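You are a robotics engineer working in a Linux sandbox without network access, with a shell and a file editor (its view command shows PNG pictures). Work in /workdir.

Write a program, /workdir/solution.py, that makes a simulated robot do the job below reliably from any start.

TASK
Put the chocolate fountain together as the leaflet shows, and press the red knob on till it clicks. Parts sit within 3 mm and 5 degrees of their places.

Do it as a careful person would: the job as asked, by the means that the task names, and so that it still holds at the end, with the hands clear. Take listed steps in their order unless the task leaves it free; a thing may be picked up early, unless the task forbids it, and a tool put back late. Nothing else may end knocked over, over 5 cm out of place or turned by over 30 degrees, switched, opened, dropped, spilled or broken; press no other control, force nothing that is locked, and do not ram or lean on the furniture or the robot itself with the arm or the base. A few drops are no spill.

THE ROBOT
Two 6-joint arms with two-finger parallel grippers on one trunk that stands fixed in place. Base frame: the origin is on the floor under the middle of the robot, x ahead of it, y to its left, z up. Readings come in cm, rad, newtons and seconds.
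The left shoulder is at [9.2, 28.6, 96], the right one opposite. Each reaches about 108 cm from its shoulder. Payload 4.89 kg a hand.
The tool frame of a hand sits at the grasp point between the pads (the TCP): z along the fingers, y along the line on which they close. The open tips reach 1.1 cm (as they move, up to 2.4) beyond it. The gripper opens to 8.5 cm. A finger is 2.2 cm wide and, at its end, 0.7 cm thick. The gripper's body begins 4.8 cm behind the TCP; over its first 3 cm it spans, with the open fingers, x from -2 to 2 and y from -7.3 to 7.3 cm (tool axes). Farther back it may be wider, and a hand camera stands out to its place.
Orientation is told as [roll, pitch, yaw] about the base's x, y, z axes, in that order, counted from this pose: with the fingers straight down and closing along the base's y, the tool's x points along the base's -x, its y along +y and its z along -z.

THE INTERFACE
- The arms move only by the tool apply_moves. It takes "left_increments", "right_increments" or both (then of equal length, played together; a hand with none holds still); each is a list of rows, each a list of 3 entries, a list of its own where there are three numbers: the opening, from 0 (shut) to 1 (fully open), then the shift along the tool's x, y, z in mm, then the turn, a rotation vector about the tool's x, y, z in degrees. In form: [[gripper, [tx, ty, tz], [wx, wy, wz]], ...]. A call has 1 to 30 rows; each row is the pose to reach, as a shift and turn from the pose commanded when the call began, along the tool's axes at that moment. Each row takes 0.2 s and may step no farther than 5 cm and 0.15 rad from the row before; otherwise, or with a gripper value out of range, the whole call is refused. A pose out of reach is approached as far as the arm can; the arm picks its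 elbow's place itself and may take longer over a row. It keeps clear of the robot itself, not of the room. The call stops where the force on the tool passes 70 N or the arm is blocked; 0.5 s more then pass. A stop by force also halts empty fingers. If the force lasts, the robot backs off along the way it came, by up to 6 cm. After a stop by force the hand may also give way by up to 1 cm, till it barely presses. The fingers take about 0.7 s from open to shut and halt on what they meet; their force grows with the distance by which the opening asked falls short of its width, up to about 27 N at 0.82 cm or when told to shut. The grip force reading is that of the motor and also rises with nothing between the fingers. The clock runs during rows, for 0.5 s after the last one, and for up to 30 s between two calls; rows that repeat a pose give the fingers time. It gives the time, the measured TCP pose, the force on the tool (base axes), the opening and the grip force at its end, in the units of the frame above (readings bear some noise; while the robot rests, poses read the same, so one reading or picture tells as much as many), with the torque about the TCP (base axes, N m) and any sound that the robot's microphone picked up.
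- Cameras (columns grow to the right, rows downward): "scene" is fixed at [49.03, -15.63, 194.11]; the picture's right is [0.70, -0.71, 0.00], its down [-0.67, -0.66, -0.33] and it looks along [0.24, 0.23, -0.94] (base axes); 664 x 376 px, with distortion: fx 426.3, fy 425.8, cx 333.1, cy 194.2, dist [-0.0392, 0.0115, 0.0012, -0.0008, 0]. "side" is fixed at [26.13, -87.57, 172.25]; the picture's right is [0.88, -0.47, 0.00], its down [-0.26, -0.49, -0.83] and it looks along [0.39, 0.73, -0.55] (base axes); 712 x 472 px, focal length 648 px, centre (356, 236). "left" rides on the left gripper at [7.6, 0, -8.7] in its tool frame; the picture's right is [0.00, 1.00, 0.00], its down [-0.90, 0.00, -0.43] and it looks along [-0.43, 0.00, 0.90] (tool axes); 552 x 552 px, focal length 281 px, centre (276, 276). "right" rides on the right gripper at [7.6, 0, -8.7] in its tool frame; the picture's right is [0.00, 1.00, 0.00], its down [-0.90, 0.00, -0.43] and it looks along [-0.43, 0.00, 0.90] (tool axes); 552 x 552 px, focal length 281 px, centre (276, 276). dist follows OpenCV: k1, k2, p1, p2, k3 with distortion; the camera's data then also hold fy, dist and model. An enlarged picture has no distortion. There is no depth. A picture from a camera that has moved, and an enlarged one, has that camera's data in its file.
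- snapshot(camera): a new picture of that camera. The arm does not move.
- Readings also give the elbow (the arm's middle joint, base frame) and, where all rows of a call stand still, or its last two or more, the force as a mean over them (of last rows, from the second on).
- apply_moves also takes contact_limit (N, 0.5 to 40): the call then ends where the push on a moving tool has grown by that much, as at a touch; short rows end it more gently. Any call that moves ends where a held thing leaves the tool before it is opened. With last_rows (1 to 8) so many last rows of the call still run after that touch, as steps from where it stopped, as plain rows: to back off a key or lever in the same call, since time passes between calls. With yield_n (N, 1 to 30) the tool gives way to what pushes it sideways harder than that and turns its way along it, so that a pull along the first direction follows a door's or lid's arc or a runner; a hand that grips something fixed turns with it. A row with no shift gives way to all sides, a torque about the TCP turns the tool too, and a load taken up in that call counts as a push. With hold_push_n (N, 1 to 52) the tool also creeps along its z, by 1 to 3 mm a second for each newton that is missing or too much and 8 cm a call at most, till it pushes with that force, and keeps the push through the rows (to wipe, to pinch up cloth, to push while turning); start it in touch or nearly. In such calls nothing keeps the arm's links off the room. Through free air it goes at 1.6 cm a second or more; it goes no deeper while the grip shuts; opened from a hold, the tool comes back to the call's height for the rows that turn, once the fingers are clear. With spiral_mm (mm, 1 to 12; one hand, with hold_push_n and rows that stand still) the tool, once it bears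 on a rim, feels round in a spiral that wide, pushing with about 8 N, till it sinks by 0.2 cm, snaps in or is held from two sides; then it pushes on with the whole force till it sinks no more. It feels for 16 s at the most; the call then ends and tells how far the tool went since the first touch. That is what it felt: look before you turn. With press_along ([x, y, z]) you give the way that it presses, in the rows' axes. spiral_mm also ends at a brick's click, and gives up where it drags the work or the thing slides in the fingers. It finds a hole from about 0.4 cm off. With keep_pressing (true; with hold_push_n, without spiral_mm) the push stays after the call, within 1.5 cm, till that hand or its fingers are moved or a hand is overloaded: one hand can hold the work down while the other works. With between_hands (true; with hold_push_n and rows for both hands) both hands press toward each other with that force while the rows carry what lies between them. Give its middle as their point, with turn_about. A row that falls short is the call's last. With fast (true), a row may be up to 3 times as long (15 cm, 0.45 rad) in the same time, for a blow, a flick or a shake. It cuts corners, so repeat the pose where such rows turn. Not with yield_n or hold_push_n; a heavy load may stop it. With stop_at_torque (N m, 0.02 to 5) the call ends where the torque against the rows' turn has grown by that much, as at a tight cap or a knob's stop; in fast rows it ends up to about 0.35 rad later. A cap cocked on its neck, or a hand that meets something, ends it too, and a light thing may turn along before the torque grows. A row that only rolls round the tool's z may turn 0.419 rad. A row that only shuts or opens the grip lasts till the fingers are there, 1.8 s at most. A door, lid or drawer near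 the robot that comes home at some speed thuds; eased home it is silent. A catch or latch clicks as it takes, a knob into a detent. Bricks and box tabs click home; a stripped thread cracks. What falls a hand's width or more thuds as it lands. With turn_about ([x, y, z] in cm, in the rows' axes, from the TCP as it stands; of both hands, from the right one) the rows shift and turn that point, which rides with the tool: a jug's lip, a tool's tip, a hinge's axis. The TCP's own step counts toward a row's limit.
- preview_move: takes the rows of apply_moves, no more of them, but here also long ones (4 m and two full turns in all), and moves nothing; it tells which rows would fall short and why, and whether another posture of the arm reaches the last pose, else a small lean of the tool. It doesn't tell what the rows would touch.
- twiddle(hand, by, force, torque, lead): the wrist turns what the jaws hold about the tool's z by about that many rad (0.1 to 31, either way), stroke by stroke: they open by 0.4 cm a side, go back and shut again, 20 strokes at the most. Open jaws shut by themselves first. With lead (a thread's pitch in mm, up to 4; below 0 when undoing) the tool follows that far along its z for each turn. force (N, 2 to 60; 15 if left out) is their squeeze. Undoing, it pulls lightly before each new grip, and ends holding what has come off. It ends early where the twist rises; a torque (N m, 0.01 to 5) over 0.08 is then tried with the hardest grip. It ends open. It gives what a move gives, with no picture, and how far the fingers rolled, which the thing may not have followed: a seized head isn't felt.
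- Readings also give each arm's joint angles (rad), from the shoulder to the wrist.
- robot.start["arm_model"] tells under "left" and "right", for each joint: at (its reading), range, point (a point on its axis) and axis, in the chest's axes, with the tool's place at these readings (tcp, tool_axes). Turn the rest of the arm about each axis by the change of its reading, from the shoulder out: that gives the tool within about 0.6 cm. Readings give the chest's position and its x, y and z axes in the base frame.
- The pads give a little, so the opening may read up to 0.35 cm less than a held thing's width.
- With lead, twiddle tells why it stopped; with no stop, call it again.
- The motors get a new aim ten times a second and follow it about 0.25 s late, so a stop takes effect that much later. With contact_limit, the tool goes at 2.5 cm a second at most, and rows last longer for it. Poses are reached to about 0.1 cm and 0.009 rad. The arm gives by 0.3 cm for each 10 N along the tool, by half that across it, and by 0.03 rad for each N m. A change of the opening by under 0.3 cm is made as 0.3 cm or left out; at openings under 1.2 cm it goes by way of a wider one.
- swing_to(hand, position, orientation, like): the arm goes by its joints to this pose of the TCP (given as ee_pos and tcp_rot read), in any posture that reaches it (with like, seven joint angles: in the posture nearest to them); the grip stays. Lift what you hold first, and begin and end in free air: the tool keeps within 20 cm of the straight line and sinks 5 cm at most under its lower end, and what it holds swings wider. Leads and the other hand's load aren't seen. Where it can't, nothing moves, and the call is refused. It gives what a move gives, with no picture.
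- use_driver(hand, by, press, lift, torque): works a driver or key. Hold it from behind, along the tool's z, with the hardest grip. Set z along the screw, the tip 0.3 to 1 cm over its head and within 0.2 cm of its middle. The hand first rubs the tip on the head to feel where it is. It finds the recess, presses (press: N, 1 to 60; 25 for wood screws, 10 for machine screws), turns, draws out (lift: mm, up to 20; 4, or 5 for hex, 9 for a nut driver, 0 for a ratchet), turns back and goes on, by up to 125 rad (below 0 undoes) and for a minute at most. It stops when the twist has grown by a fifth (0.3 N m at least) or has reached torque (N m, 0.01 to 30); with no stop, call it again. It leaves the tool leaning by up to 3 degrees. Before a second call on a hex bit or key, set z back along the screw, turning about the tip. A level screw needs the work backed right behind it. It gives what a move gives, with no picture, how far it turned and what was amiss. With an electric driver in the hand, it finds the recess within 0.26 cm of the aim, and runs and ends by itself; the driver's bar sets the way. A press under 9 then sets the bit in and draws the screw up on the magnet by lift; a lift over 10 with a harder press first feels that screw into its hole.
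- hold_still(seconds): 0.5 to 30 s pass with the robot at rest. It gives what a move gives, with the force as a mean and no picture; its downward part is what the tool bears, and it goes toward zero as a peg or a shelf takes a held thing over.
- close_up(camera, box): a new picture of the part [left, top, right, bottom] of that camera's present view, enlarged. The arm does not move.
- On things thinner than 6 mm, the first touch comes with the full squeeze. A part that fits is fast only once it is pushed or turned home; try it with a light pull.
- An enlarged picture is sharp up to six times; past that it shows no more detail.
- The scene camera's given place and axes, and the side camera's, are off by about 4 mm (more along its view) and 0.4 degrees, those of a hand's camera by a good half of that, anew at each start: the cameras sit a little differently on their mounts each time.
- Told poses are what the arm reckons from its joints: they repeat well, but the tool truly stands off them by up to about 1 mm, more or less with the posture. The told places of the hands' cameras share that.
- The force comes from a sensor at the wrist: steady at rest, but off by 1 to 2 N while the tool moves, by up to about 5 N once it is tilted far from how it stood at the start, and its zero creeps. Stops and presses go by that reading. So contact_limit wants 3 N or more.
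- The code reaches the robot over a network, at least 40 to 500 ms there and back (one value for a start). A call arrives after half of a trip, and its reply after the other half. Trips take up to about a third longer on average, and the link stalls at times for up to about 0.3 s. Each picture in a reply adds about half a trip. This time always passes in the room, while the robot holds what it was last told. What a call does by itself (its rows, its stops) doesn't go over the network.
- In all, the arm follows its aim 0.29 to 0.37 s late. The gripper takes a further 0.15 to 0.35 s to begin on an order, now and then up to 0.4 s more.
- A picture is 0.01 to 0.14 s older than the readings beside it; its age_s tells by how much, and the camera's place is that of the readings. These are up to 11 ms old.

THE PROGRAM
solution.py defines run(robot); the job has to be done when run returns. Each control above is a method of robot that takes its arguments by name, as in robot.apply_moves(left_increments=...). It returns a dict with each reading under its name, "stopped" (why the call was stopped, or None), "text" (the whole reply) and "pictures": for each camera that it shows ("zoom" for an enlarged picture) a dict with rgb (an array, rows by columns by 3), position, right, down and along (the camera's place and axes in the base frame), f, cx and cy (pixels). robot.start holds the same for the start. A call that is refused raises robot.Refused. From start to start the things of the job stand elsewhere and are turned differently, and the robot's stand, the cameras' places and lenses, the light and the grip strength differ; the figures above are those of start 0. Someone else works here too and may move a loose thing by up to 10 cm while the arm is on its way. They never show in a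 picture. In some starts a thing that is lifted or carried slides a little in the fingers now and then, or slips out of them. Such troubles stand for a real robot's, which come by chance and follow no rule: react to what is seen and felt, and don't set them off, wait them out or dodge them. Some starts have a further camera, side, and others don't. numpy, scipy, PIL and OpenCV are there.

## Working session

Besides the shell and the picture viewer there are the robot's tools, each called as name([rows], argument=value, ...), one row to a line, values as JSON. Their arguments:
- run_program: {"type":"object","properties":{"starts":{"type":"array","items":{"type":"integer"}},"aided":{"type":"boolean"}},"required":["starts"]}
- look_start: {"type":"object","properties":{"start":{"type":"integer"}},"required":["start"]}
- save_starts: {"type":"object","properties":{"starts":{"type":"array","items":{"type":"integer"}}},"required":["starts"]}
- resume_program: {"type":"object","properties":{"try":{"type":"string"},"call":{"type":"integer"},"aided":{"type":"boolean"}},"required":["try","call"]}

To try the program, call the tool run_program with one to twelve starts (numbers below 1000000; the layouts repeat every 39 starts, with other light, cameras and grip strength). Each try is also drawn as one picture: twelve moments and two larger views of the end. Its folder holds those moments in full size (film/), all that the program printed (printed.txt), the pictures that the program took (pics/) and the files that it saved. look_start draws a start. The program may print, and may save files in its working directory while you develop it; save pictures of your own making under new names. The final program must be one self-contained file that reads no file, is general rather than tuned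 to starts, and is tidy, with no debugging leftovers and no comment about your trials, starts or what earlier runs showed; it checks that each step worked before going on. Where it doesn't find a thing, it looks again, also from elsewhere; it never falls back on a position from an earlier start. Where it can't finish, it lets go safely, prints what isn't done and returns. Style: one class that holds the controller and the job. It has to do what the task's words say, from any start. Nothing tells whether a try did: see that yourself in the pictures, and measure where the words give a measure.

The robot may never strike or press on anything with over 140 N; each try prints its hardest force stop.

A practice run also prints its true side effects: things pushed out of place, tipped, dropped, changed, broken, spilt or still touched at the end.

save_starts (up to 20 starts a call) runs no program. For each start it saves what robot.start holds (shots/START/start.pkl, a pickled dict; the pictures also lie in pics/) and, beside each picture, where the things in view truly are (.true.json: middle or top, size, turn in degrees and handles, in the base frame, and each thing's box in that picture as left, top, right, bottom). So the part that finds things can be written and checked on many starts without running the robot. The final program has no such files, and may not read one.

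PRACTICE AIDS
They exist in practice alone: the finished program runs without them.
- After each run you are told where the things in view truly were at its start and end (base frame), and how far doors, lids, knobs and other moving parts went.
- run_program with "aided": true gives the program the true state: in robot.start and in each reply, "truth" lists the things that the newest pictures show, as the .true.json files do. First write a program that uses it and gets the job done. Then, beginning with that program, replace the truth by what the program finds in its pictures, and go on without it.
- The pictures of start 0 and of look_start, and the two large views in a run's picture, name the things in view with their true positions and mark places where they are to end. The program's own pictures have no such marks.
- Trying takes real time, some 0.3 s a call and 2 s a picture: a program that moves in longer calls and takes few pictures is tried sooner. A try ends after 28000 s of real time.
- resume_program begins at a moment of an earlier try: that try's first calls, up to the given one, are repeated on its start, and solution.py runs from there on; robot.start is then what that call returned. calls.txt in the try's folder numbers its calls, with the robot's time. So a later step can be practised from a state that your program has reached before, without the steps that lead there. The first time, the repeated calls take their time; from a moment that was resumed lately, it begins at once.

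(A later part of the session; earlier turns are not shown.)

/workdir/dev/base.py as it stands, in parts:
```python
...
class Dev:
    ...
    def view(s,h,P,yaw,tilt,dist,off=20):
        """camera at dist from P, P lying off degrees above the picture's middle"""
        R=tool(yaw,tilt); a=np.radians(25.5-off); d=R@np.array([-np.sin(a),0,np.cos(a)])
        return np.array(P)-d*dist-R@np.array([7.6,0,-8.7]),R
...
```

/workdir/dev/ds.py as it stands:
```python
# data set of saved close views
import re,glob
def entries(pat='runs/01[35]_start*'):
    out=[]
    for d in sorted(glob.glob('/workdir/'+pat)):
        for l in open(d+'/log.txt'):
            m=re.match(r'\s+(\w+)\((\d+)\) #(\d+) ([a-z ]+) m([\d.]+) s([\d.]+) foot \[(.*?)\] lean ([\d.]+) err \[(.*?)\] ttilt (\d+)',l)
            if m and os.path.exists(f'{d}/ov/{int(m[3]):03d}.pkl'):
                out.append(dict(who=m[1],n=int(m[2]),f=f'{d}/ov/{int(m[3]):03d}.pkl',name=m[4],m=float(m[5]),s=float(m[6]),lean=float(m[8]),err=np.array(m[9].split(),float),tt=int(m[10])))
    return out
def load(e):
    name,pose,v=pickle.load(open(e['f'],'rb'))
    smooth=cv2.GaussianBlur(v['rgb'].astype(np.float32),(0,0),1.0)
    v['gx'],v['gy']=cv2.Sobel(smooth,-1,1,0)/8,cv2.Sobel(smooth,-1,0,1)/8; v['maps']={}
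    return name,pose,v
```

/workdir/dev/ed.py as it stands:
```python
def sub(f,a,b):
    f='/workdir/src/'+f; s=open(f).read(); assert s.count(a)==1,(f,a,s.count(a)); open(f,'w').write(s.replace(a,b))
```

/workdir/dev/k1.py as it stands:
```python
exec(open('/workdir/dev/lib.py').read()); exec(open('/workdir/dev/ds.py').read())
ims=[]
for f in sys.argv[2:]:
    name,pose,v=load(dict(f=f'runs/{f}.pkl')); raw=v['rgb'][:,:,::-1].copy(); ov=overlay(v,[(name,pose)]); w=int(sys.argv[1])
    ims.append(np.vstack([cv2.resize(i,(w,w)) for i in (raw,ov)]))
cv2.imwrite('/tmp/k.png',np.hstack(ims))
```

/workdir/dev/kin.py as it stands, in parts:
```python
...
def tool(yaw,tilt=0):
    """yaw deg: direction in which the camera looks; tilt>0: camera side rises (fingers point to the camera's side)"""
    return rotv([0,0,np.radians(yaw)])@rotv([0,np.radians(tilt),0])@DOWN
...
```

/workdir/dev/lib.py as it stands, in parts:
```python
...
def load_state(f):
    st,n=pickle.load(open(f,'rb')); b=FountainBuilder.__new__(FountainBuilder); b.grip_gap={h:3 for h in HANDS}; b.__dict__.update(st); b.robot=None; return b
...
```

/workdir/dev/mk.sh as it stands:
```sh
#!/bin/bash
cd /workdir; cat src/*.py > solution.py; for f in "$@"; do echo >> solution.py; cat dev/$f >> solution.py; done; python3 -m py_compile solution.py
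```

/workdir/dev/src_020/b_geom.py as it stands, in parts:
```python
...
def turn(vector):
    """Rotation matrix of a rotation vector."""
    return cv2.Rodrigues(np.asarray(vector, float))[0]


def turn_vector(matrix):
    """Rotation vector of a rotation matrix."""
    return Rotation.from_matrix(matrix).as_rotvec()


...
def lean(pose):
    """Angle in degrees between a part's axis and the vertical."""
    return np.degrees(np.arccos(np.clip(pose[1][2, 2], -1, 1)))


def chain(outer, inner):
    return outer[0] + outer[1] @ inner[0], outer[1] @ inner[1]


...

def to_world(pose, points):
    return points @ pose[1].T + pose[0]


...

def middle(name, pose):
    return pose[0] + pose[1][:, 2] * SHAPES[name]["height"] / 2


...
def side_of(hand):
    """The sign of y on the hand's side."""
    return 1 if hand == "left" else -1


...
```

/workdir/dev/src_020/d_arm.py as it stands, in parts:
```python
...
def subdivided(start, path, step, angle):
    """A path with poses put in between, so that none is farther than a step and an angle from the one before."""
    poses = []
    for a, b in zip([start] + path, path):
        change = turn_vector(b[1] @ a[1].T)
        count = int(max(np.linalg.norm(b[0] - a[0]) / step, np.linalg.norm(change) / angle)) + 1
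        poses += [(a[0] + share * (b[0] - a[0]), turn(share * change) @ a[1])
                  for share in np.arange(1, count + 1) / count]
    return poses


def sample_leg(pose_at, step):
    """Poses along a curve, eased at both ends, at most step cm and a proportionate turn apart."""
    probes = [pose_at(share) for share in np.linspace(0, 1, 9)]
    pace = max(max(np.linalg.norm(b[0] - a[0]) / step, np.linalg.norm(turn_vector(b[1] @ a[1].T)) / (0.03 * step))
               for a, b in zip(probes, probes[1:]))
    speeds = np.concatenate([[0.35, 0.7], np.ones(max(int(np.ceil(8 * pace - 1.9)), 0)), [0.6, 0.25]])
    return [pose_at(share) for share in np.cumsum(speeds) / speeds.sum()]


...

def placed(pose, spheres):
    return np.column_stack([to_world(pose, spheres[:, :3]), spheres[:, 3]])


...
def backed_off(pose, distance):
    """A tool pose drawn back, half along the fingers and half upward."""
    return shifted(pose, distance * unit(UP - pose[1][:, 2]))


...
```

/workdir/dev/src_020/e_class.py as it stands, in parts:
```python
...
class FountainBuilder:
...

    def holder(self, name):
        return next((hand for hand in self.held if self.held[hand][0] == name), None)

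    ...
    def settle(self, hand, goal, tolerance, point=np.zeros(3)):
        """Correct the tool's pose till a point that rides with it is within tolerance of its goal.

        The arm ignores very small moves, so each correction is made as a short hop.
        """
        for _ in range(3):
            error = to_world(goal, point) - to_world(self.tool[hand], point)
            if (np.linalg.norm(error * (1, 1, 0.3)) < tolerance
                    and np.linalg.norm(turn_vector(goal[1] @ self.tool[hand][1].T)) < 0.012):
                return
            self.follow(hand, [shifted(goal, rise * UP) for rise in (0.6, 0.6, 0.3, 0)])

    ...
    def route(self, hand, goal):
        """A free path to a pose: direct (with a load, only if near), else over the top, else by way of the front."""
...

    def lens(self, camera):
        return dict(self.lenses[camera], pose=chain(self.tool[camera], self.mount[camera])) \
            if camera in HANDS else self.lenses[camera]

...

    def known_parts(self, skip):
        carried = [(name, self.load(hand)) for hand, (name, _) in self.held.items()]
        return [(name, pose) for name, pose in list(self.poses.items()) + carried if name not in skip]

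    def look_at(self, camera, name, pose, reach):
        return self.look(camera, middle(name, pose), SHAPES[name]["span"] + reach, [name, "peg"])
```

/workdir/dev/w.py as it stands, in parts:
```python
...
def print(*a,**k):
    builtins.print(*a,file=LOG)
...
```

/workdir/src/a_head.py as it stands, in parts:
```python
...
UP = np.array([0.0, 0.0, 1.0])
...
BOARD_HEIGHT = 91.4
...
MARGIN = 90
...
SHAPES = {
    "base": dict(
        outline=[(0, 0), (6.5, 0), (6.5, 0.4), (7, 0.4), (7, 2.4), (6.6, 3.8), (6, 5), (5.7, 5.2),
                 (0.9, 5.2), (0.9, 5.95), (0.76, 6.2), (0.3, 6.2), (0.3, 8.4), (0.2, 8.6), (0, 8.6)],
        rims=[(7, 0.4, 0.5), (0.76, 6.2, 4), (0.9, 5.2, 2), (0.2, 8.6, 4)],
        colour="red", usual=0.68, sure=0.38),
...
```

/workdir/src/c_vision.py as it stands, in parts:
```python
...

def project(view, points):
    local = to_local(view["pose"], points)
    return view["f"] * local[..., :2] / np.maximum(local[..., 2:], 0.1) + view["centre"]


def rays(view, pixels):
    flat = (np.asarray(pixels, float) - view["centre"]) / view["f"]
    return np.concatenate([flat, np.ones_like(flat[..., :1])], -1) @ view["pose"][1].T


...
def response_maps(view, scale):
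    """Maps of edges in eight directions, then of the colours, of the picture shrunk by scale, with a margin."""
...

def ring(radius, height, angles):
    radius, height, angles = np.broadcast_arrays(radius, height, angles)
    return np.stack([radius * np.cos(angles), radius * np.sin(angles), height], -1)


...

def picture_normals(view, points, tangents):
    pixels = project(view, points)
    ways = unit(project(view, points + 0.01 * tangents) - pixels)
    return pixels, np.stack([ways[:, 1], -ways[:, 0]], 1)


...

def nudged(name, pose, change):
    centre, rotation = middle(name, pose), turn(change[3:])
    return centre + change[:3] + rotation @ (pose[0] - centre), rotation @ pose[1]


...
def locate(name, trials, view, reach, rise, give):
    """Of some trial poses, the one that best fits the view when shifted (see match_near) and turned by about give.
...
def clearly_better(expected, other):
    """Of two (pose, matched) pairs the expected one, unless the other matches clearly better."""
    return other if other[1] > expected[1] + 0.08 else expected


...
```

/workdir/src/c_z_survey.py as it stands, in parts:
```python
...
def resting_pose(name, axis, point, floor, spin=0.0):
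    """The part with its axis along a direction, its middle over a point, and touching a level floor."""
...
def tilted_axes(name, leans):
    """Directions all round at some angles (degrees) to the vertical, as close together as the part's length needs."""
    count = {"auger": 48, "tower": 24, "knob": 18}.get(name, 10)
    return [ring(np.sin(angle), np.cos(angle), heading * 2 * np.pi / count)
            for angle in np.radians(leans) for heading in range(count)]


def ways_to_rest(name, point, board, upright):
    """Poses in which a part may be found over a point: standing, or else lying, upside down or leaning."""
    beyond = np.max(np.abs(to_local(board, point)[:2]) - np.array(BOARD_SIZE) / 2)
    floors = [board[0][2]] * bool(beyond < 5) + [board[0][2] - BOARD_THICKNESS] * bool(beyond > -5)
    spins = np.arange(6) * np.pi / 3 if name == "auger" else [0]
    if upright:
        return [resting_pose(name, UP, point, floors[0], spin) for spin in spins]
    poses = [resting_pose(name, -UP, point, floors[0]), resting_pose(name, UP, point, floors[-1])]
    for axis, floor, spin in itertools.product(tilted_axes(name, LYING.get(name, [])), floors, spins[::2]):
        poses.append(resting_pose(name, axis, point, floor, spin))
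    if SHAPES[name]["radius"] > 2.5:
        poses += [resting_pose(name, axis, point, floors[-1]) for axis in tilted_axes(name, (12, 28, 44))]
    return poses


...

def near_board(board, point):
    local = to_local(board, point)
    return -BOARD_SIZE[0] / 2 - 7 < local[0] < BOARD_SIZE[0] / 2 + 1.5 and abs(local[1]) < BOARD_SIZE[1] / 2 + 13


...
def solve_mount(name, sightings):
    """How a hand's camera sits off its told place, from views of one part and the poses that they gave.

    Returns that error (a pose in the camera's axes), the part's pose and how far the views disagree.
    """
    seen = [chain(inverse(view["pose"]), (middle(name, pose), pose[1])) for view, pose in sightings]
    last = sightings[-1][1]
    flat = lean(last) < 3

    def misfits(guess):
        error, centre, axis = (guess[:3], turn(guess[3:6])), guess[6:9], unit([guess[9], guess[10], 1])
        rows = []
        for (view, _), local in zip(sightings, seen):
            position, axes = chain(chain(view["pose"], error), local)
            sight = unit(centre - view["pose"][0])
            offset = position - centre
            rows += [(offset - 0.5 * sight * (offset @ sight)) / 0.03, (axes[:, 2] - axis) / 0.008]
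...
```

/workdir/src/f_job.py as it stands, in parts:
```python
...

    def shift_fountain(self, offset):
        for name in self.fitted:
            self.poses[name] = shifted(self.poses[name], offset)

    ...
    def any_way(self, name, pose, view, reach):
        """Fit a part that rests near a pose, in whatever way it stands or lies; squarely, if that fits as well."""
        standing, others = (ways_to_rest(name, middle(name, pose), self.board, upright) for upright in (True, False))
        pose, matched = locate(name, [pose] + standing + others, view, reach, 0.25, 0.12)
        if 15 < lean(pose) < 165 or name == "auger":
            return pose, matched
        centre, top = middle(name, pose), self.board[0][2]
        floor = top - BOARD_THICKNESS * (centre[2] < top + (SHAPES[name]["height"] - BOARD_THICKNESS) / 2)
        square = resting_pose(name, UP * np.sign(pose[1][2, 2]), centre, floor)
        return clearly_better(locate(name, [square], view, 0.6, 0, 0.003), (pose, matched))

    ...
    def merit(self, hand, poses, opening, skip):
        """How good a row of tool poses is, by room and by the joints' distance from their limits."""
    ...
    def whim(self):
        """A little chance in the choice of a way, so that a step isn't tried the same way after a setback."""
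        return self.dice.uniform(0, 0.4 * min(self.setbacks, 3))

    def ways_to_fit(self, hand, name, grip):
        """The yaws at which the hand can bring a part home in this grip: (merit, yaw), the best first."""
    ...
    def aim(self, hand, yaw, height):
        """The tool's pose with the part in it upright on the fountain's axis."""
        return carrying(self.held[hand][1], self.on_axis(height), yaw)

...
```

```bash
cd /workdir && sed -n '/XX basin/,$p' runs/022_start15/log.txt | cut -c1-150 | head -32; echo ------; sed -n '/XX large/,$p' runs/022_start10/log.txt | cut -c1-150 | head -50
```

```text
XX basin 6
XX let go at 5.7 [ 68.37   3.21 110.85] axis [62.88  1.77 96.6 ]
** [24] truth moved basin [70.2, 22.1, 112.2] 0 -> [72.2, 6.4, 95.5] 30
!! [25] Setback in follow: the basin slipped out of the fingers 
Setback with the basin: the basin slipped out of the fingers
== [25] t81 recover
  any_way(34) #8 basin m0.43 s1.00 foot [71.72  6.25 94.16] lean 28.1 err [ 0.08  0.21 -0.09] ttilt 30
  any_way(34) #9 basin m0.27 s1.00 foot [72.71  7.18 93.85] lean 27.0 err [ 1.16  0.81 -0.39] ttilt 30
  any_way(34) #10 basin m0.47 s1.00 foot [71.67  6.14 94.35] lean 27.5 err [0.04 0.07 0.11] ttilt 30
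  any_way(34) #11 basin m0.29 s0.97 foot [ 69.57 -32.63  93.64] lean 27.5 err [ -1.97 -39.06  -0.6 ] ttilt 30
  any_way(34) #12 basin m0.27 s0.98 foot [ 74.05 -29.41  93.94] lean 29.3 err [  1.62 -36.47  -0.32] ttilt 30
  any_way(34) #13 basin m0.26 s0.77 foot [71.72  5.   93.91] lean 29.1 err [-1.17 -1.43 -0.34] ttilt 30
  any_way(34) #14 basin m0.27 s0.56 foot [75.38 49.83 94.04] lean 44.2 err [ 4.17 43.43 -0.44] ttilt 30
  any_way(34) #15 basin m0.35 s0.51 foot [72.65 50.36 94.4 ] lean 43.6 err [ 1.43 43.95 -0.08] ttilt 30
  any_way(34) #16 basin m0.43 s0.69 foot [76.12 22.57 95.19] lean 43.7 err [ 4.9  16.2   0.72] ttilt 30
  any_way(34) #17 basin m0.27 s1.00 foot [76.19 27.38 95.1 ] lean 43.6 err [ 4.97 21.01  0.63] ttilt 30
  any_way(34) #18 basin m0.70 s0.47 foot [76.34 17.24 95.55] lean 46.3 err [ 5.17 10.84  1.03] ttilt 30
  any_way(34) #19 basin m0.25 s1.00 foot [76.35 31.3  94.89] lean 43.8 err [ 5.13 24.89  0.41] ttilt 30
  any_way(34) #20 basin m0.31 s0.49 foot [64.7   1.08 93.66] lean 176.0 err [-7.59 -5.27 -3.26] ttilt 30
  any_way(1) #21 basin m0.18 s0.70 foot [62.63  1.48 91.36] lean 0.0 err [-9.57 -4.92 -2.72] ttilt 30
  any_way(34) #22 basin m0.32 s0.93 foot [72.36  6.12 93.61] lean 28.8 err [ 0.73  0.1  -0.65] ttilt 30
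  any_way(34) #23 basin m0.74 s0.51 foot [75.04 30.17 95.63] lean 47.4 err [ 3.89 23.76  1.09] ttilt 30
  any_way(34) #24 basin m0.33 s0.91 foot [72.3   6.09 94.36] lean 28.0 err [0.65 0.07 0.11] ttilt 30
  any_way(34) #25 basin m0.37 s0.41 foot [76.78 -5.51 95.17] lean 43.1 err [  5.55 -11.94   0.71] ttilt 30
  any_way(34) #26 basin m0.33 s0.99 foot [75.66  6.76 95.55] lean 44.3 err [4.45 0.37 1.07] ttilt 30
  any_way(34) #27 basin m0.21 s0.98 foot [ 55.   -12.73  92.75] lean 28.4 err [-16.98 -18.49  -1.5 ] ttilt 30
  any_way(34) #28 basin m0.25 s0.94 foot [ 73.01 -29.16  93.55] lean 28.9 err [  0.59 -36.21  -0.71] ttilt 30
  any_way(34) #29 basin m0.38 s0.50 foot [ 76.31 -12.29  94.94] lean 44.0 err [  5.1  -18.68   0.46] ttilt 30
  any_way(34) #30 basin m0.36 s1.00 foot [ 75.95 -25.97  95.35] lean 44.3 err [  4.74 -32.38   0.86] ttilt 30
  any_way(34) #31 basin m0.25 s0.80 foot [57.29 -9.74 93.7 ] lean 177.1 err [-14.95 -16.19  -3.22] ttilt 30
  any_way(1) #32 basin m0.16 s0.81 foot [57.28 -9.8  94.24] lean 180.0 err [-14.92 -16.2   -2.68] ttilt 30
  any_way(34) #33 basin m0.25 s0.81 foot [ 56.14 -12.03  94.9 ] lean 176.3 err [-16.15 -18.41  -2.02] ttilt 30
------
XX large tier 4
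XX let go at 0.0 [ 65.48  13.05 115.64] axis [65.48 13.05 99.69]
** [139] truth moved large tier [65.4, 9.1, 117.1] 0 -> [66.5, 0.0, 93.9] 154
!! [140] Setback in follow: the large tier slipped out of the fingers 
Setback with the large tier: the large tier slipped out of the fingers
== [140] t559 recover
  check_seated(1) #46 large tier m0.24 s0.63 foot [64.99 13.06 99.37] lean 0.1 err [-1.51 13.06  6.97] ttilt 154
  check_perched(36) #47 large tier m0.51 s0.74 foot [ 63.41  13.33 101.99] lean 17.9 err [-3.22 12.89  9.52] ttilt 154
  check_seated(1) #48 large tier m0.08 s0.47 foot [65.9  13.28 99.38] lean 0.2 err [-0.59 13.28  6.98] ttilt 154
  check_perched(36) #49 large tier m0.63 s0.91 foot [ 67.55  15.28 111.24] lean 16.5 err [ 1.48 15.28 18.78] ttilt 154
  check_seated(1) #50 large tier m0.25 s0.63 foot [65.06 12.76 99.37] lean 0.1 err [-1.44 12.77  6.97] ttilt 154
  check_perched(36) #51 large tier m0.48 s0.73 foot [ 65.18  10.98 101.66] lean 20.2 err [-1.84 10.97  9.17] ttilt 154
  check_seated(1) #52 large tier m0.18 s0.62 foot [65.93 12.66 99.36] lean 0.4 err [-0.58 12.66  6.96] ttilt 154
  check_perched(36) #53 large tier m0.39 s0.66 foot [ 64.41  11.43 100.67] lean 33.6 err [-1.4  10.96  8.02] ttilt 154
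  check_seated(1) #54 large tier m0.26 s0.63 foot [65.06 12.81 99.38] lean 0.1 err [-1.44 12.81  6.98] ttilt 154
  check_perched(36) #55 large tier m0.63 s0.75 foot [ 63.52  13.99 101.9 ] lean 19.1 err [-3.2  13.55  9.41] ttilt 154
  check_seated(1) #56 large tier m0.28 s0.64 foot [65.   12.75 99.47] lean 0.4 err [-1.5  12.74  7.07] ttilt 154
  check_perched(1) #57 large tier m0.49 s0.66 foot [ 64.75  12.63 100.03] lean 18.2 err [-1.91 12.19  7.55] ttilt 154
  check_perched(36) #58 large tier m0.44 s0.78 foot [ 63.43  11.57 102.92] lean 17.9 err [-2.89 11.15 10.45] ttilt 154
  check_seated(1) #59 large tier m0.23 s0.64 foot [65.08 13.34 99.54] lean 0.1 err [-1.42 13.34  7.14] ttilt 154
  check_perched(1) #60 large tier m0.40 s0.71 foot [ 64.36  15.6  100.5 ] lean 16.9 err [-2.3  15.19  8.04] ttilt 154
  check_perched(36) #61 large tier m0.43 s0.76 foot [ 63.    13.97 102.56] lean 32.9 err [-3.22 14.74  9.92] ttilt 154
  check_seated(1) #62 large tier m0.22 s0.63 foot [65.97 13.47 99.38] lean 0.2 err [-0.53 13.47  6.98] ttilt 154
  check_perched(1) #63 large tier m0.24 s0.67 foot [ 64.59  15.25 100.43] lean 19.8 err [-2.17 14.81  7.94] ttilt 154
  check_perched(36) #64 large tier m0.49 s0.74 foot [ 65.22  16.07 101.41] lean 16.1 err [-0.99 15.77  8.95] ttilt 154
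  any_way(34) #65 large tier m0.39 s1.00 foot [59.67 -1.54 92.68] lean 11.0 err [-6.9  -1.82  0.25] ttilt 154
  any_way(1) #66 large tier m0.31 s1.00 foot [59.57 -2.31 91.39] lean 0.0 err [-6.93 -2.31 -1.01] ttilt 154
  any_way(34) #67 large tier m0.42 s0.98 foot [ 56.32 -12.86  93.07] lean 22.7 err [-10.44 -12.34   0.55] ttilt 154
  any_way(34) #68 large tier m0.51 s0.36 foot [63.28 14.49 96.18] lean 38.6 err [-2.52 13.87  3.45] ttilt 154
  any_way(34) #69 large tier m0.40 s0.38 foot [62.73 10.52 95.4 ] lean 47.6 err [-2.93 11.24  2.51] ttilt 154
  any_way(34) #70 large tier m0.44 s0.92 foot [66.9   0.62 95.84] lean 40.4 err [-0.57  0.63  3.08] ttilt 154
  any_way(34) #71 large tier m0.42 s0.98 foot [ 56.32 -12.84  93.07] lean 22.5 err [-10.44 -12.33   0.56] ttilt 154
  any_way(44) #72 medium tier m0.69 s1.00 foot [59.53 -2.33 91.93] lean 0.5 err [-0.38 -0.23  0.53] ttilt 0
  any_way(1) #73 medium tier m0.67 s1.00 foot [59.61 -2.44 91.54] lean 0.0 err [-0.3  -0.34  0.14] ttilt 0
  any_way(44) #74 medium tier m0.37 s0.97 foot [66.09 -1.21 93.11] lean 25.7 err [6.11 1.54 1.56] ttilt 0
  any_way(44) #75 medium tier m0.69 s1.00 foot [59.47 -2.27 92.13] lean 0.2 err [-0.44 -0.17  0.73] ttilt 0
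  any_way(1) #76 medium tier m0.67 s1.00 foot [59.6  -2.44 91.55] lean 0.0 err [-0.3  -0.33  0.15] ttilt 0
  any_way(44) #77 medium tier m0.38 s0.97 foot [65.94 -1.09 93.59] lean 26.0 err [5.96 1.66 2.03] ttilt 0
  any_way(44) #78 small tier m0.46 s0.85 foot [59.36 -2.9  92.22] lean 10.7 err [-12.49  -0.12   0.79] ttilt 0
  any_way(1) #79 small tier m0.30 s0.76 foot [59.41 -2.5  91.42] lean 0.0 err [-12.39  -0.     0.02] ttilt 0
  any_way(54) #80 small tier m0.29 s0.84 foot [ 56.82 -11.9   94.28] lean 123.8 err [-15.31 -10.6    0.54] ttilt 0
  any_way(44) #81 small tier m0.47 s0.64 foot [59.54 -3.07 91.66] lean 10.7 err [-12.33  -0.3    0.23] ttilt 0
  any_way(1) #82 small tier m0.32 s0.75 foot [59.44 -2.58 91.4 ] lean 0.0 err [-12.36  -0.08  -0.  ] ttilt 0
  any_way(44) #83 small tier m0.28 s1.00 foot [ 85.03 -32.95  93.22] lean 125.7 err [ 12.23 -29.75  -0.56] ttilt 0
  any_way(54) #84 small tier m0.29 s1.00 foot [ 56.59 -13.12  93.55] lean 29.5 err [-15.81 -10.19   1.96] ttilt 0
  any_way(54) #85 small tier m0.58 s1.00 foot [82.44 11.32 92.73] lean 43.9 err [11.68 13.94  0.91] ttilt 0
  any_way(34) #86 large tier m0.22 s1.00 foot [47.68 34.21 93.69] lean 44.1 err [-19.87  34.16   0.87] ttilt 154
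  any_way(34) #87 large tier m0.22 s1.00 foot [83.44 32.95 91.27] lean 11.6 err [17.05 33.23 -1.16] ttilt 154
  any_way(1) #88 large tier m0.14 s1.00 foot [83.57 33.47 91.43] lean 0.0 err [17.07 33.47 -0.97] ttilt 154
  any_way(34) #89 large tier m0.64 s0.92 foot [80.65 28.87 94.32] lean 43.6 err [15.19 28.87  1.51] ttilt 154
```

```bash
cd /workdir && python3 dev/k1.py 300 022_start15/ov/008 022_start15/ov/010 022_start15/ov/018 022_start15/ov/022 022_start15/ov/023 && cp /tmp/k.png /tmp/k_a.png && python3 dev/k1.py 300 022_start10/ov/065 022_start10/ov/070 022_start10/ov/074 022_start10/ov/085 022_start10/ov/089 && python3 -c "
import cv2,numpy as np
a=cv2.imread('/tmp/k_a.png');b=cv2.imread('/tmp/k.png');cv2.imwrite('/tmp/k.png',np.vstack([a,b]))"
```

```text
(no output)
```

View /tmp/k.png

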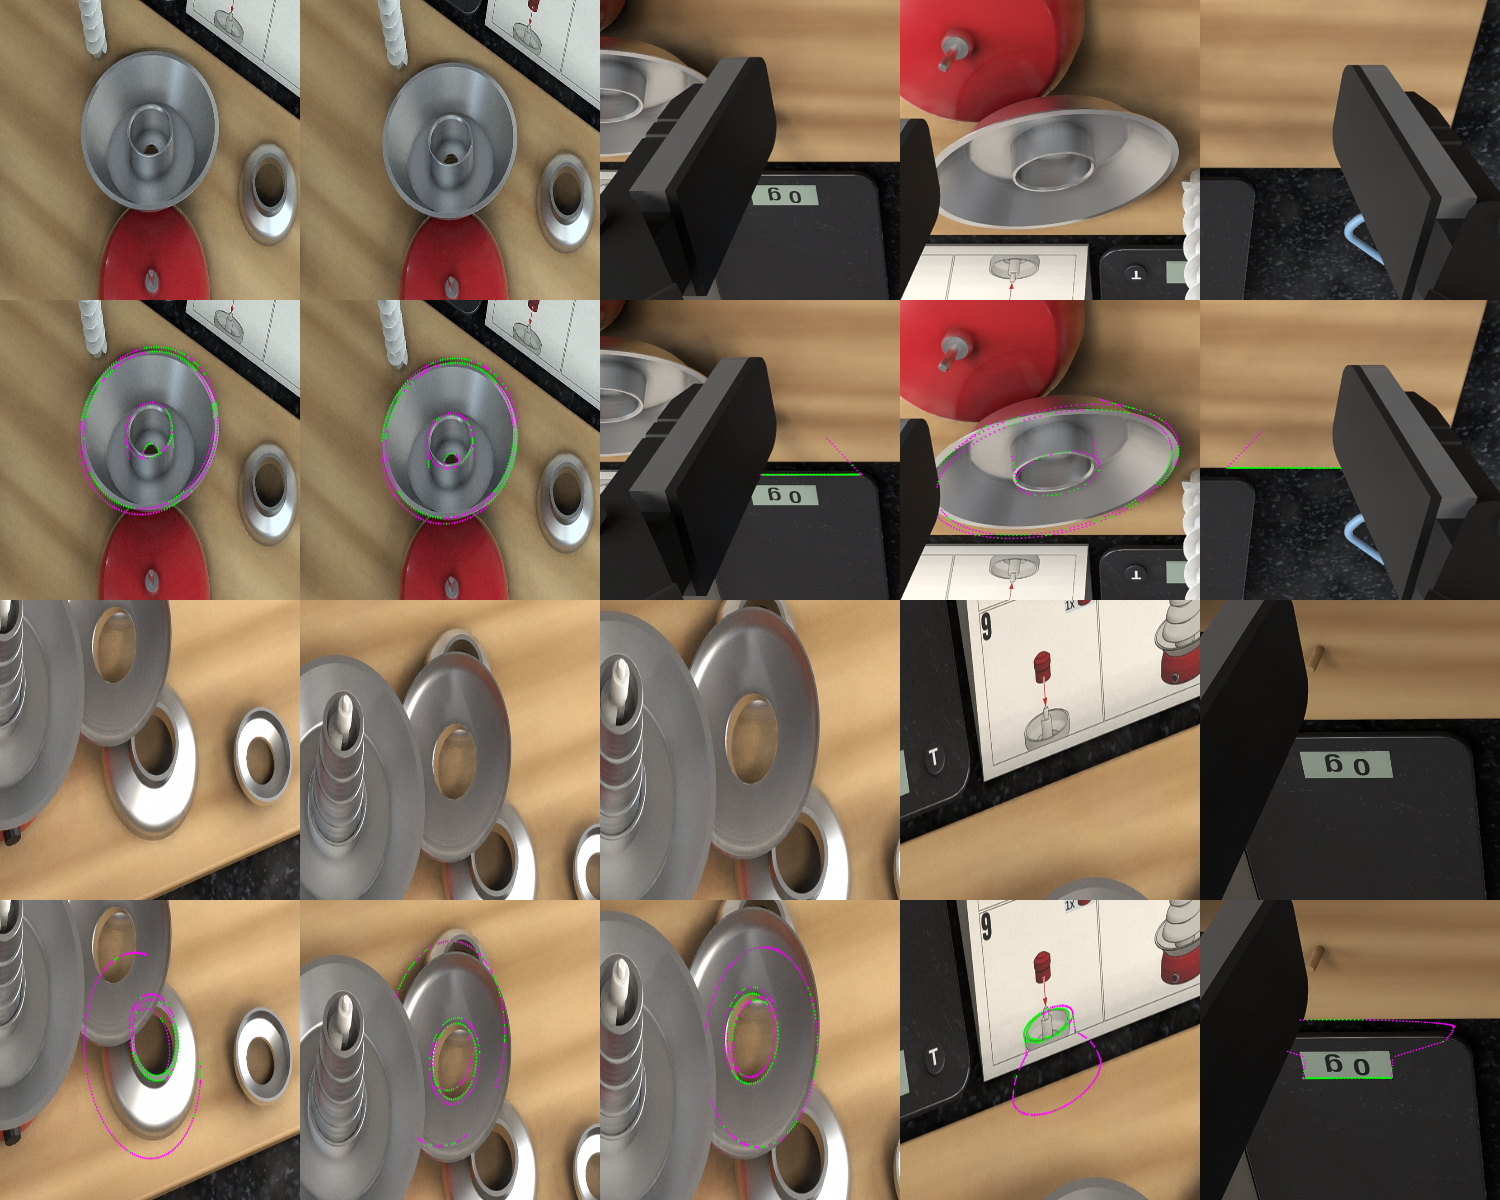

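```bash
cd /workdir && python3 - <<'EOF'
import sys; sys.path.insert(0,'dev')
from ed import sub
sub('c_z_survey.py','tilted_axes(name, (12, 28, 44))','tilted_axes(name, (13, 30, 158))')
sub('f_job.py','''        if 15 < lean(pose) < 165 or name == "auger":
            return pose, matched
''','''        if 0.25 < matched < SHAPES[name]["usual"] and SHAPES[name]["radius"] > 2.5:
            tips = [np.r_[0, 0, 0, ring(angle, 0, heading)] for angle in (0.07, 0.15) for heading in range(6)]
            finer = locate(name, [nudged(name, pose, tip) for tip in tips], view, 0.8, 0.8, 0.06)
            pose, matched = clearly_better((pose, matched), finer)
        if 15 < lean(pose) < 165 or name == "auger":
            return pose, matched
''')
EOF
cat > /tmp/t6.py <<'EOF'
exec(open('/workdir/dev/lib.py').read()); exec(open('/workdir/dev/ds.py').read())
for run,st,ks,nm in (('022_start15','025',(8,9,10,13,22,24,26),None),('022_start10','140',(70,74,77),'large tier')):
  b=load_state(f'runs/{run}/state_{st}.pkl')
  for k in ks:
    n,p,v=load(dict(f=f'runs/{run}/ov/{k:03d}.pkl')); t=time.time()
    if nm: p=resting_pose(nm,UP,middle(n,p),91.4); n=nm; v['others']=[o for o in v['others'] if o[0]!=nm]
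    q,m=b.any_way(n,p,v,1.5); print(k,'%.2f'%m,middle(n,q),'%.1f %.1fs'%(lean(q),time.time()-t))
EOF
python3 /tmp/t6.py
```

```text
8 0.88 [72.53   6.686 94.579] 29.9 5.4s
9 0.87 [72.521  6.679 94.604] 29.9 5.5s
10 0.88 [72.545  6.693 94.533] 29.8 3.8s
13 0.60 [71.979  6.135 96.597] 30.7 5.1s
22 0.38 [72.786  6.542 95.962] 157.5 4.1s
24 0.41 [72.805  6.534 95.951] 157.4 4.5s
26 0.72 [77.08   5.054 95.477] 47.4 4.7s
70 0.85 [66.24  -0.323 94.389] 153.9 4.3s
74 0.84 [66.221 -0.302 94.464] 154.1 4.5s
77 0.85 [66.184 -0.275 94.555] 153.9 4.1s
```

```bash
cd /workdir && dev/mk.sh && awk 'length>120{print FILENAME":"FNR": "length": "$0}' src/*.py; python3 -m pyflakes solution.py 2>&1 | head; python3 - <<'EOF'
import re,ast
s=open('/workdir/solution.py').read(); t=ast.parse(s)
names=[n.name for n in ast.walk(t) if isinstance(n,(ast.FunctionDef,ast.ClassDef))]+[x.id for n in t.body if isinstance(n,ast.Assign) for x in n.targets if isinstance(x,ast.Name)]
print('unused',[n for n in names if len(re.findall(r'\b'+n+r'\b',s))<2])
print('nodoc',[n.name for n in ast.walk(t) if isinstance(n,ast.FunctionDef) and not ast.get_docstring(n)])
for a in set(re.findall(r'self\.(\w+) =',s)):
    if len(re.findall(r'self\.'+a+r'\b',s))<2: print('attr',a)
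EOF
```

```text
src/c_vision.py:189: 125:     windows = sliding_window_view(response_maps(view, scale)[:, MARGIN - half:, MARGIN - half:], (2 * half + 1,) * 2, (1, 2))
src/c_vision.py:240: 121:     distinct = np.where((here > before) & (here >= after), clear / (clear + view["grain"] + here.max(1)[:, None] / 5), 0)
src/c_vision.py:284: 122:         change = np.linalg.solve(prior + rows.T @ (rows * weights[:, None]), rows.T @ (weights * offsets) - prior @ total)
src/c_z_survey.py:157: 121:         standing = np.array([floor, guess[9] / 0.002, guess[10] / 0.002]) * (flat and abs(last[0][2] - BOARD_HEIGHT) < 1)
src/e_class.py:168: 122:         halfway = [((a[0] + b[0]) / 2, turn(turn_vector(b[1] @ a[1].T) / 2) @ a[1]) for a, b in zip([start] + path, path)]
src/f_job.py:305: 123:         for x, y, z, heading in itertools.product((-8, 2), range(-30, 31, 10), (14, 22, 30), np.radians([0, 30, 60, -30])):
src/f_job.py:312: 124:                 merit = self.merit(hand, [offer], 2.5, [name]) + self.merit(taker, [grasp, backed_off(grasp, 7)], 8, [name])
src/f_job.py:313: 123:                 ways.append((merit - 0.05 * z - 0.01 * np.linalg.norm(offer[0] - self.tool[hand][0]) + self.whim(), offer))
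python3.13: No module named pyflakes
unused ['__init__']
nodoc ['unit', 'chain', 'inverse', 'shifted', 'to_world', 'to_local', 'middle', 'other_hand', 'project', 'rays', 'in_picture', 'ring', 'picture_normals', 'pixels_per_cm', 'nudged', 'near_board', 'placed', 'run', 'add', 'mean_response', 'misfits', 'residuals', '__init__', 'gap', 'holder', 'set_opening', 'clearance', 'rest_pose', 'parked', 'lens', 'known_parts', 'look_at', 'shift_fountain', 'empty_hands']
```

```bash
cd /workdir && python3 - <<'EOF'
import sys; sys.path.insert(0,'dev')
from ed import sub
sub('c_vision.py','''    windows = sliding_window_view(response_maps(view, scale)[:, MARGIN - half:, MARGIN - half:], (2 * half + 1,) * 2, (1, 2))
''','''    maps = response_maps(view, scale)[:, MARGIN - half:, MARGIN - half:]
    windows = sliding_window_view(maps, (2 * half + 1,) * 2, (1, 2))
''')
sub('c_vision.py','''    distinct = np.where((here > before) & (here >= after), clear / (clear + view["grain"] + here.max(1)[:, None] / 5), 0)
''','''    peaks = (here > before) & (here >= after)
    distinct = peaks * clear / (clear + view["grain"] + here.max(1)[:, None] / 5)
''')
sub('c_vision.py','''        change = np.linalg.solve(prior + rows.T @ (rows * weights[:, None]), rows.T @ (weights * offsets) - prior @ total)
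''','''        weighted = rows.T * weights
        change = np.linalg.solve(prior + weighted @ rows, weighted @ offsets - prior @ total)
''')
sub('c_z_survey.py','''    flat = lean(last) < 3
''','''    on_board = lean(last) < 3 and abs(last[0][2] - BOARD_HEIGHT) < 1
''')
sub('c_z_survey.py','''* (flat and abs(last[0][2] - BOARD_HEIGHT) < 1)
''','''* on_board
''')
sub('e_class.py','''        halfway = [((a[0] + b[0]) / 2, turn(turn_vector(b[1] @ a[1].T) / 2) @ a[1]) for a, b in zip([start] + path, path)]
''','''        halfway = [between(a, b, 0.5) for a, b in zip([start] + path, path)]
''')
sub('d_arm.py','''        change = turn_vector(b[1] @ a[1].T)
        count = int(max(np.linalg.norm(b[0] - a[0]) / step, np.linalg.norm(change) / angle)) + 1
        poses += [(a[0] + share * (b[0] - a[0]), turn(share * change) @ a[1])
                  for share in np.arange(1, count + 1) / count]
''','''        count = int(max(np.linalg.norm(b[0] - a[0]) / step, angle_between(a, b) / angle)) + 1
        poses += [between(a, b, share) for share in np.arange(1, count + 1) / count]
''')
sub('d_arm.py','''    pace = max(max(np.linalg.norm(b[0] - a[0]) / step, np.linalg.norm(turn_vector(b[1] @ a[1].T)) / (0.03 * step))
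               for a, b in zip(probes, probes[1:]))
''','''    pace = max(max(np.linalg.norm(b[0] - a[0]), angle_between(a, b) / 0.03) for a, b in zip(probes, probes[1:])) / step
''')
sub('e_class.py','''            if (np.linalg.norm(error * (1, 1, 0.3)) < tolerance
                    and np.linalg.norm(turn_vector(goal[1] @ self.tool[hand][1].T)) < 0.012):
''','''            if np.linalg.norm(error * (1, 1, 0.3)) < tolerance and angle_between(self.tool[hand], goal) < 0.012:
''')
sub('b_geom.py','''def to_world(''','''def angle_between(first, second):
    """The turn that takes one pose to another."""
    return np.linalg.norm(turn_vector(second[1] @ first[1].T))


def between(first, second, share):
    """The pose a share of the way from one to another."""
    return first[0] + share * (second[0] - first[0]), turn(share * turn_vector(second[1] @ first[1].T)) @ first[1]


def to_world(''')
sub('f_job.py','''        for x, y, z, heading in itertools.product((-8, 2), range(-30, 31, 10), (14, 22, 30), np.radians([0, 30, 60, -30])):
            axis = ring(np.cos(dip), np.sin(dip), side_of(taker) * np.pi / 2 + heading * side_of(taker))
''','''        for x, y, z, heading in itertools.product((-8, 2), range(-30, 31, 10), (14, 22, 30), (90, 120, 150, 60)):
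            axis = ring(np.cos(dip), np.sin(dip), side_of(taker) * np.radians(heading))
''')
sub('f_job.py','''                merit = self.merit(hand, [offer], 2.5, [name]) + self.merit(taker, [grasp, backed_off(grasp, 7)], 8, [name])
                ways.append((merit - 0.05 * z - 0.01 * np.linalg.norm(offer[0] - self.tool[hand][0]) + self.whim(), offer))
''','''                merit = self.merit(hand, [offer], 2.5, [name]) + self.whim()
                merit += self.merit(taker, [grasp, backed_off(grasp, 7)], 8, [name])
                ways.append((merit - 0.05 * z - 0.01 * np.linalg.norm(offer[0] - self.tool[hand][0]), offer))
''')
for f,sig,doc in [
 ('b_geom.py','def chain(outer, inner):','A pose that is given in the frame of another.'),
 ('b_geom.py','def middle(name, pose):',"The point halfway up a part's axis."),
 ('c_vision.py','def project(view, points):','The pixels at which points are seen.'),
 ('c_vision.py','def rays(view, pixels):','The lines of sight through pixels.'),
 ('c_vision.py','def ring(radius, height, angles):','Points on circles about the z axis.'),
 ('c_vision.py','def picture_normals(view, points, tangents):','The pixels of edge points, and the directions across the edge there.'),
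 ('c_vision.py','def nudged(name, pose, change):',"A pose shifted, and turned about the part's middle, by six numbers."),
 ('c_z_survey.py','def near_board(board, point):','Whether a point is over the board or the worktop round it.'),
 ('d_arm.py','def placed(pose, spheres):','Spheres that ride with a pose, in the base frame.'),
 ]:
    sub(f,sig+'\n',sig+'\n    """'+doc+'"""\n')
for f,sig,doc in [
 ('e_class.py','def holder(self, name):','The hand that holds a part, or None.'),
 ('e_class.py','def lens(self, camera):',"A camera's whole view, at its present pose."),
 ('e_class.py','def known_parts(self, skip):','Names and poses of the parts, in a hand or not, but for those to skip.'),
 ('e_class.py','def look_at(self, camera, name, pose, reach):','An enlarged view of a part that is within reach of a pose.'),
 ('f_job.py','def shift_fountain(self, offset):','Move the model of all that is fitted.'),
 ]:
    sub(f,'    '+sig+'\n','    '+sig+'\n        """'+doc+'"""\n')
EOF
dev/mk.sh && awk 'length>120{print FILENAME":"FNR": "length": "$0}' src/*.py; python3 /tmp/t6.py | head -3; python3 - <<'EOF'
exec(open('/workdir/dev/lib.py').read())
b=load_state('/workdir/runs/022_start8/'+sorted(f for f in os.listdir('/workdir/runs/022_start8') if f.startswith('state'))[1])
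h=list(b.held)[0]; y=b.ways_to_fit(h,'basin',b.held[h][1])[0][1]; p=b.route(h,b.aim(h,y,11)); print(len(p),len(subdivided(b.tool[h],p,4.6,.14)))
EOF
```

```text
8 0.88 [72.53   6.686 94.579] 29.9 5.8s
9 0.87 [72.521  6.679 94.604] 29.9 5.8s
10 0.88 [72.545  6.693 94.533] 29.8 3.9s
21 21
```

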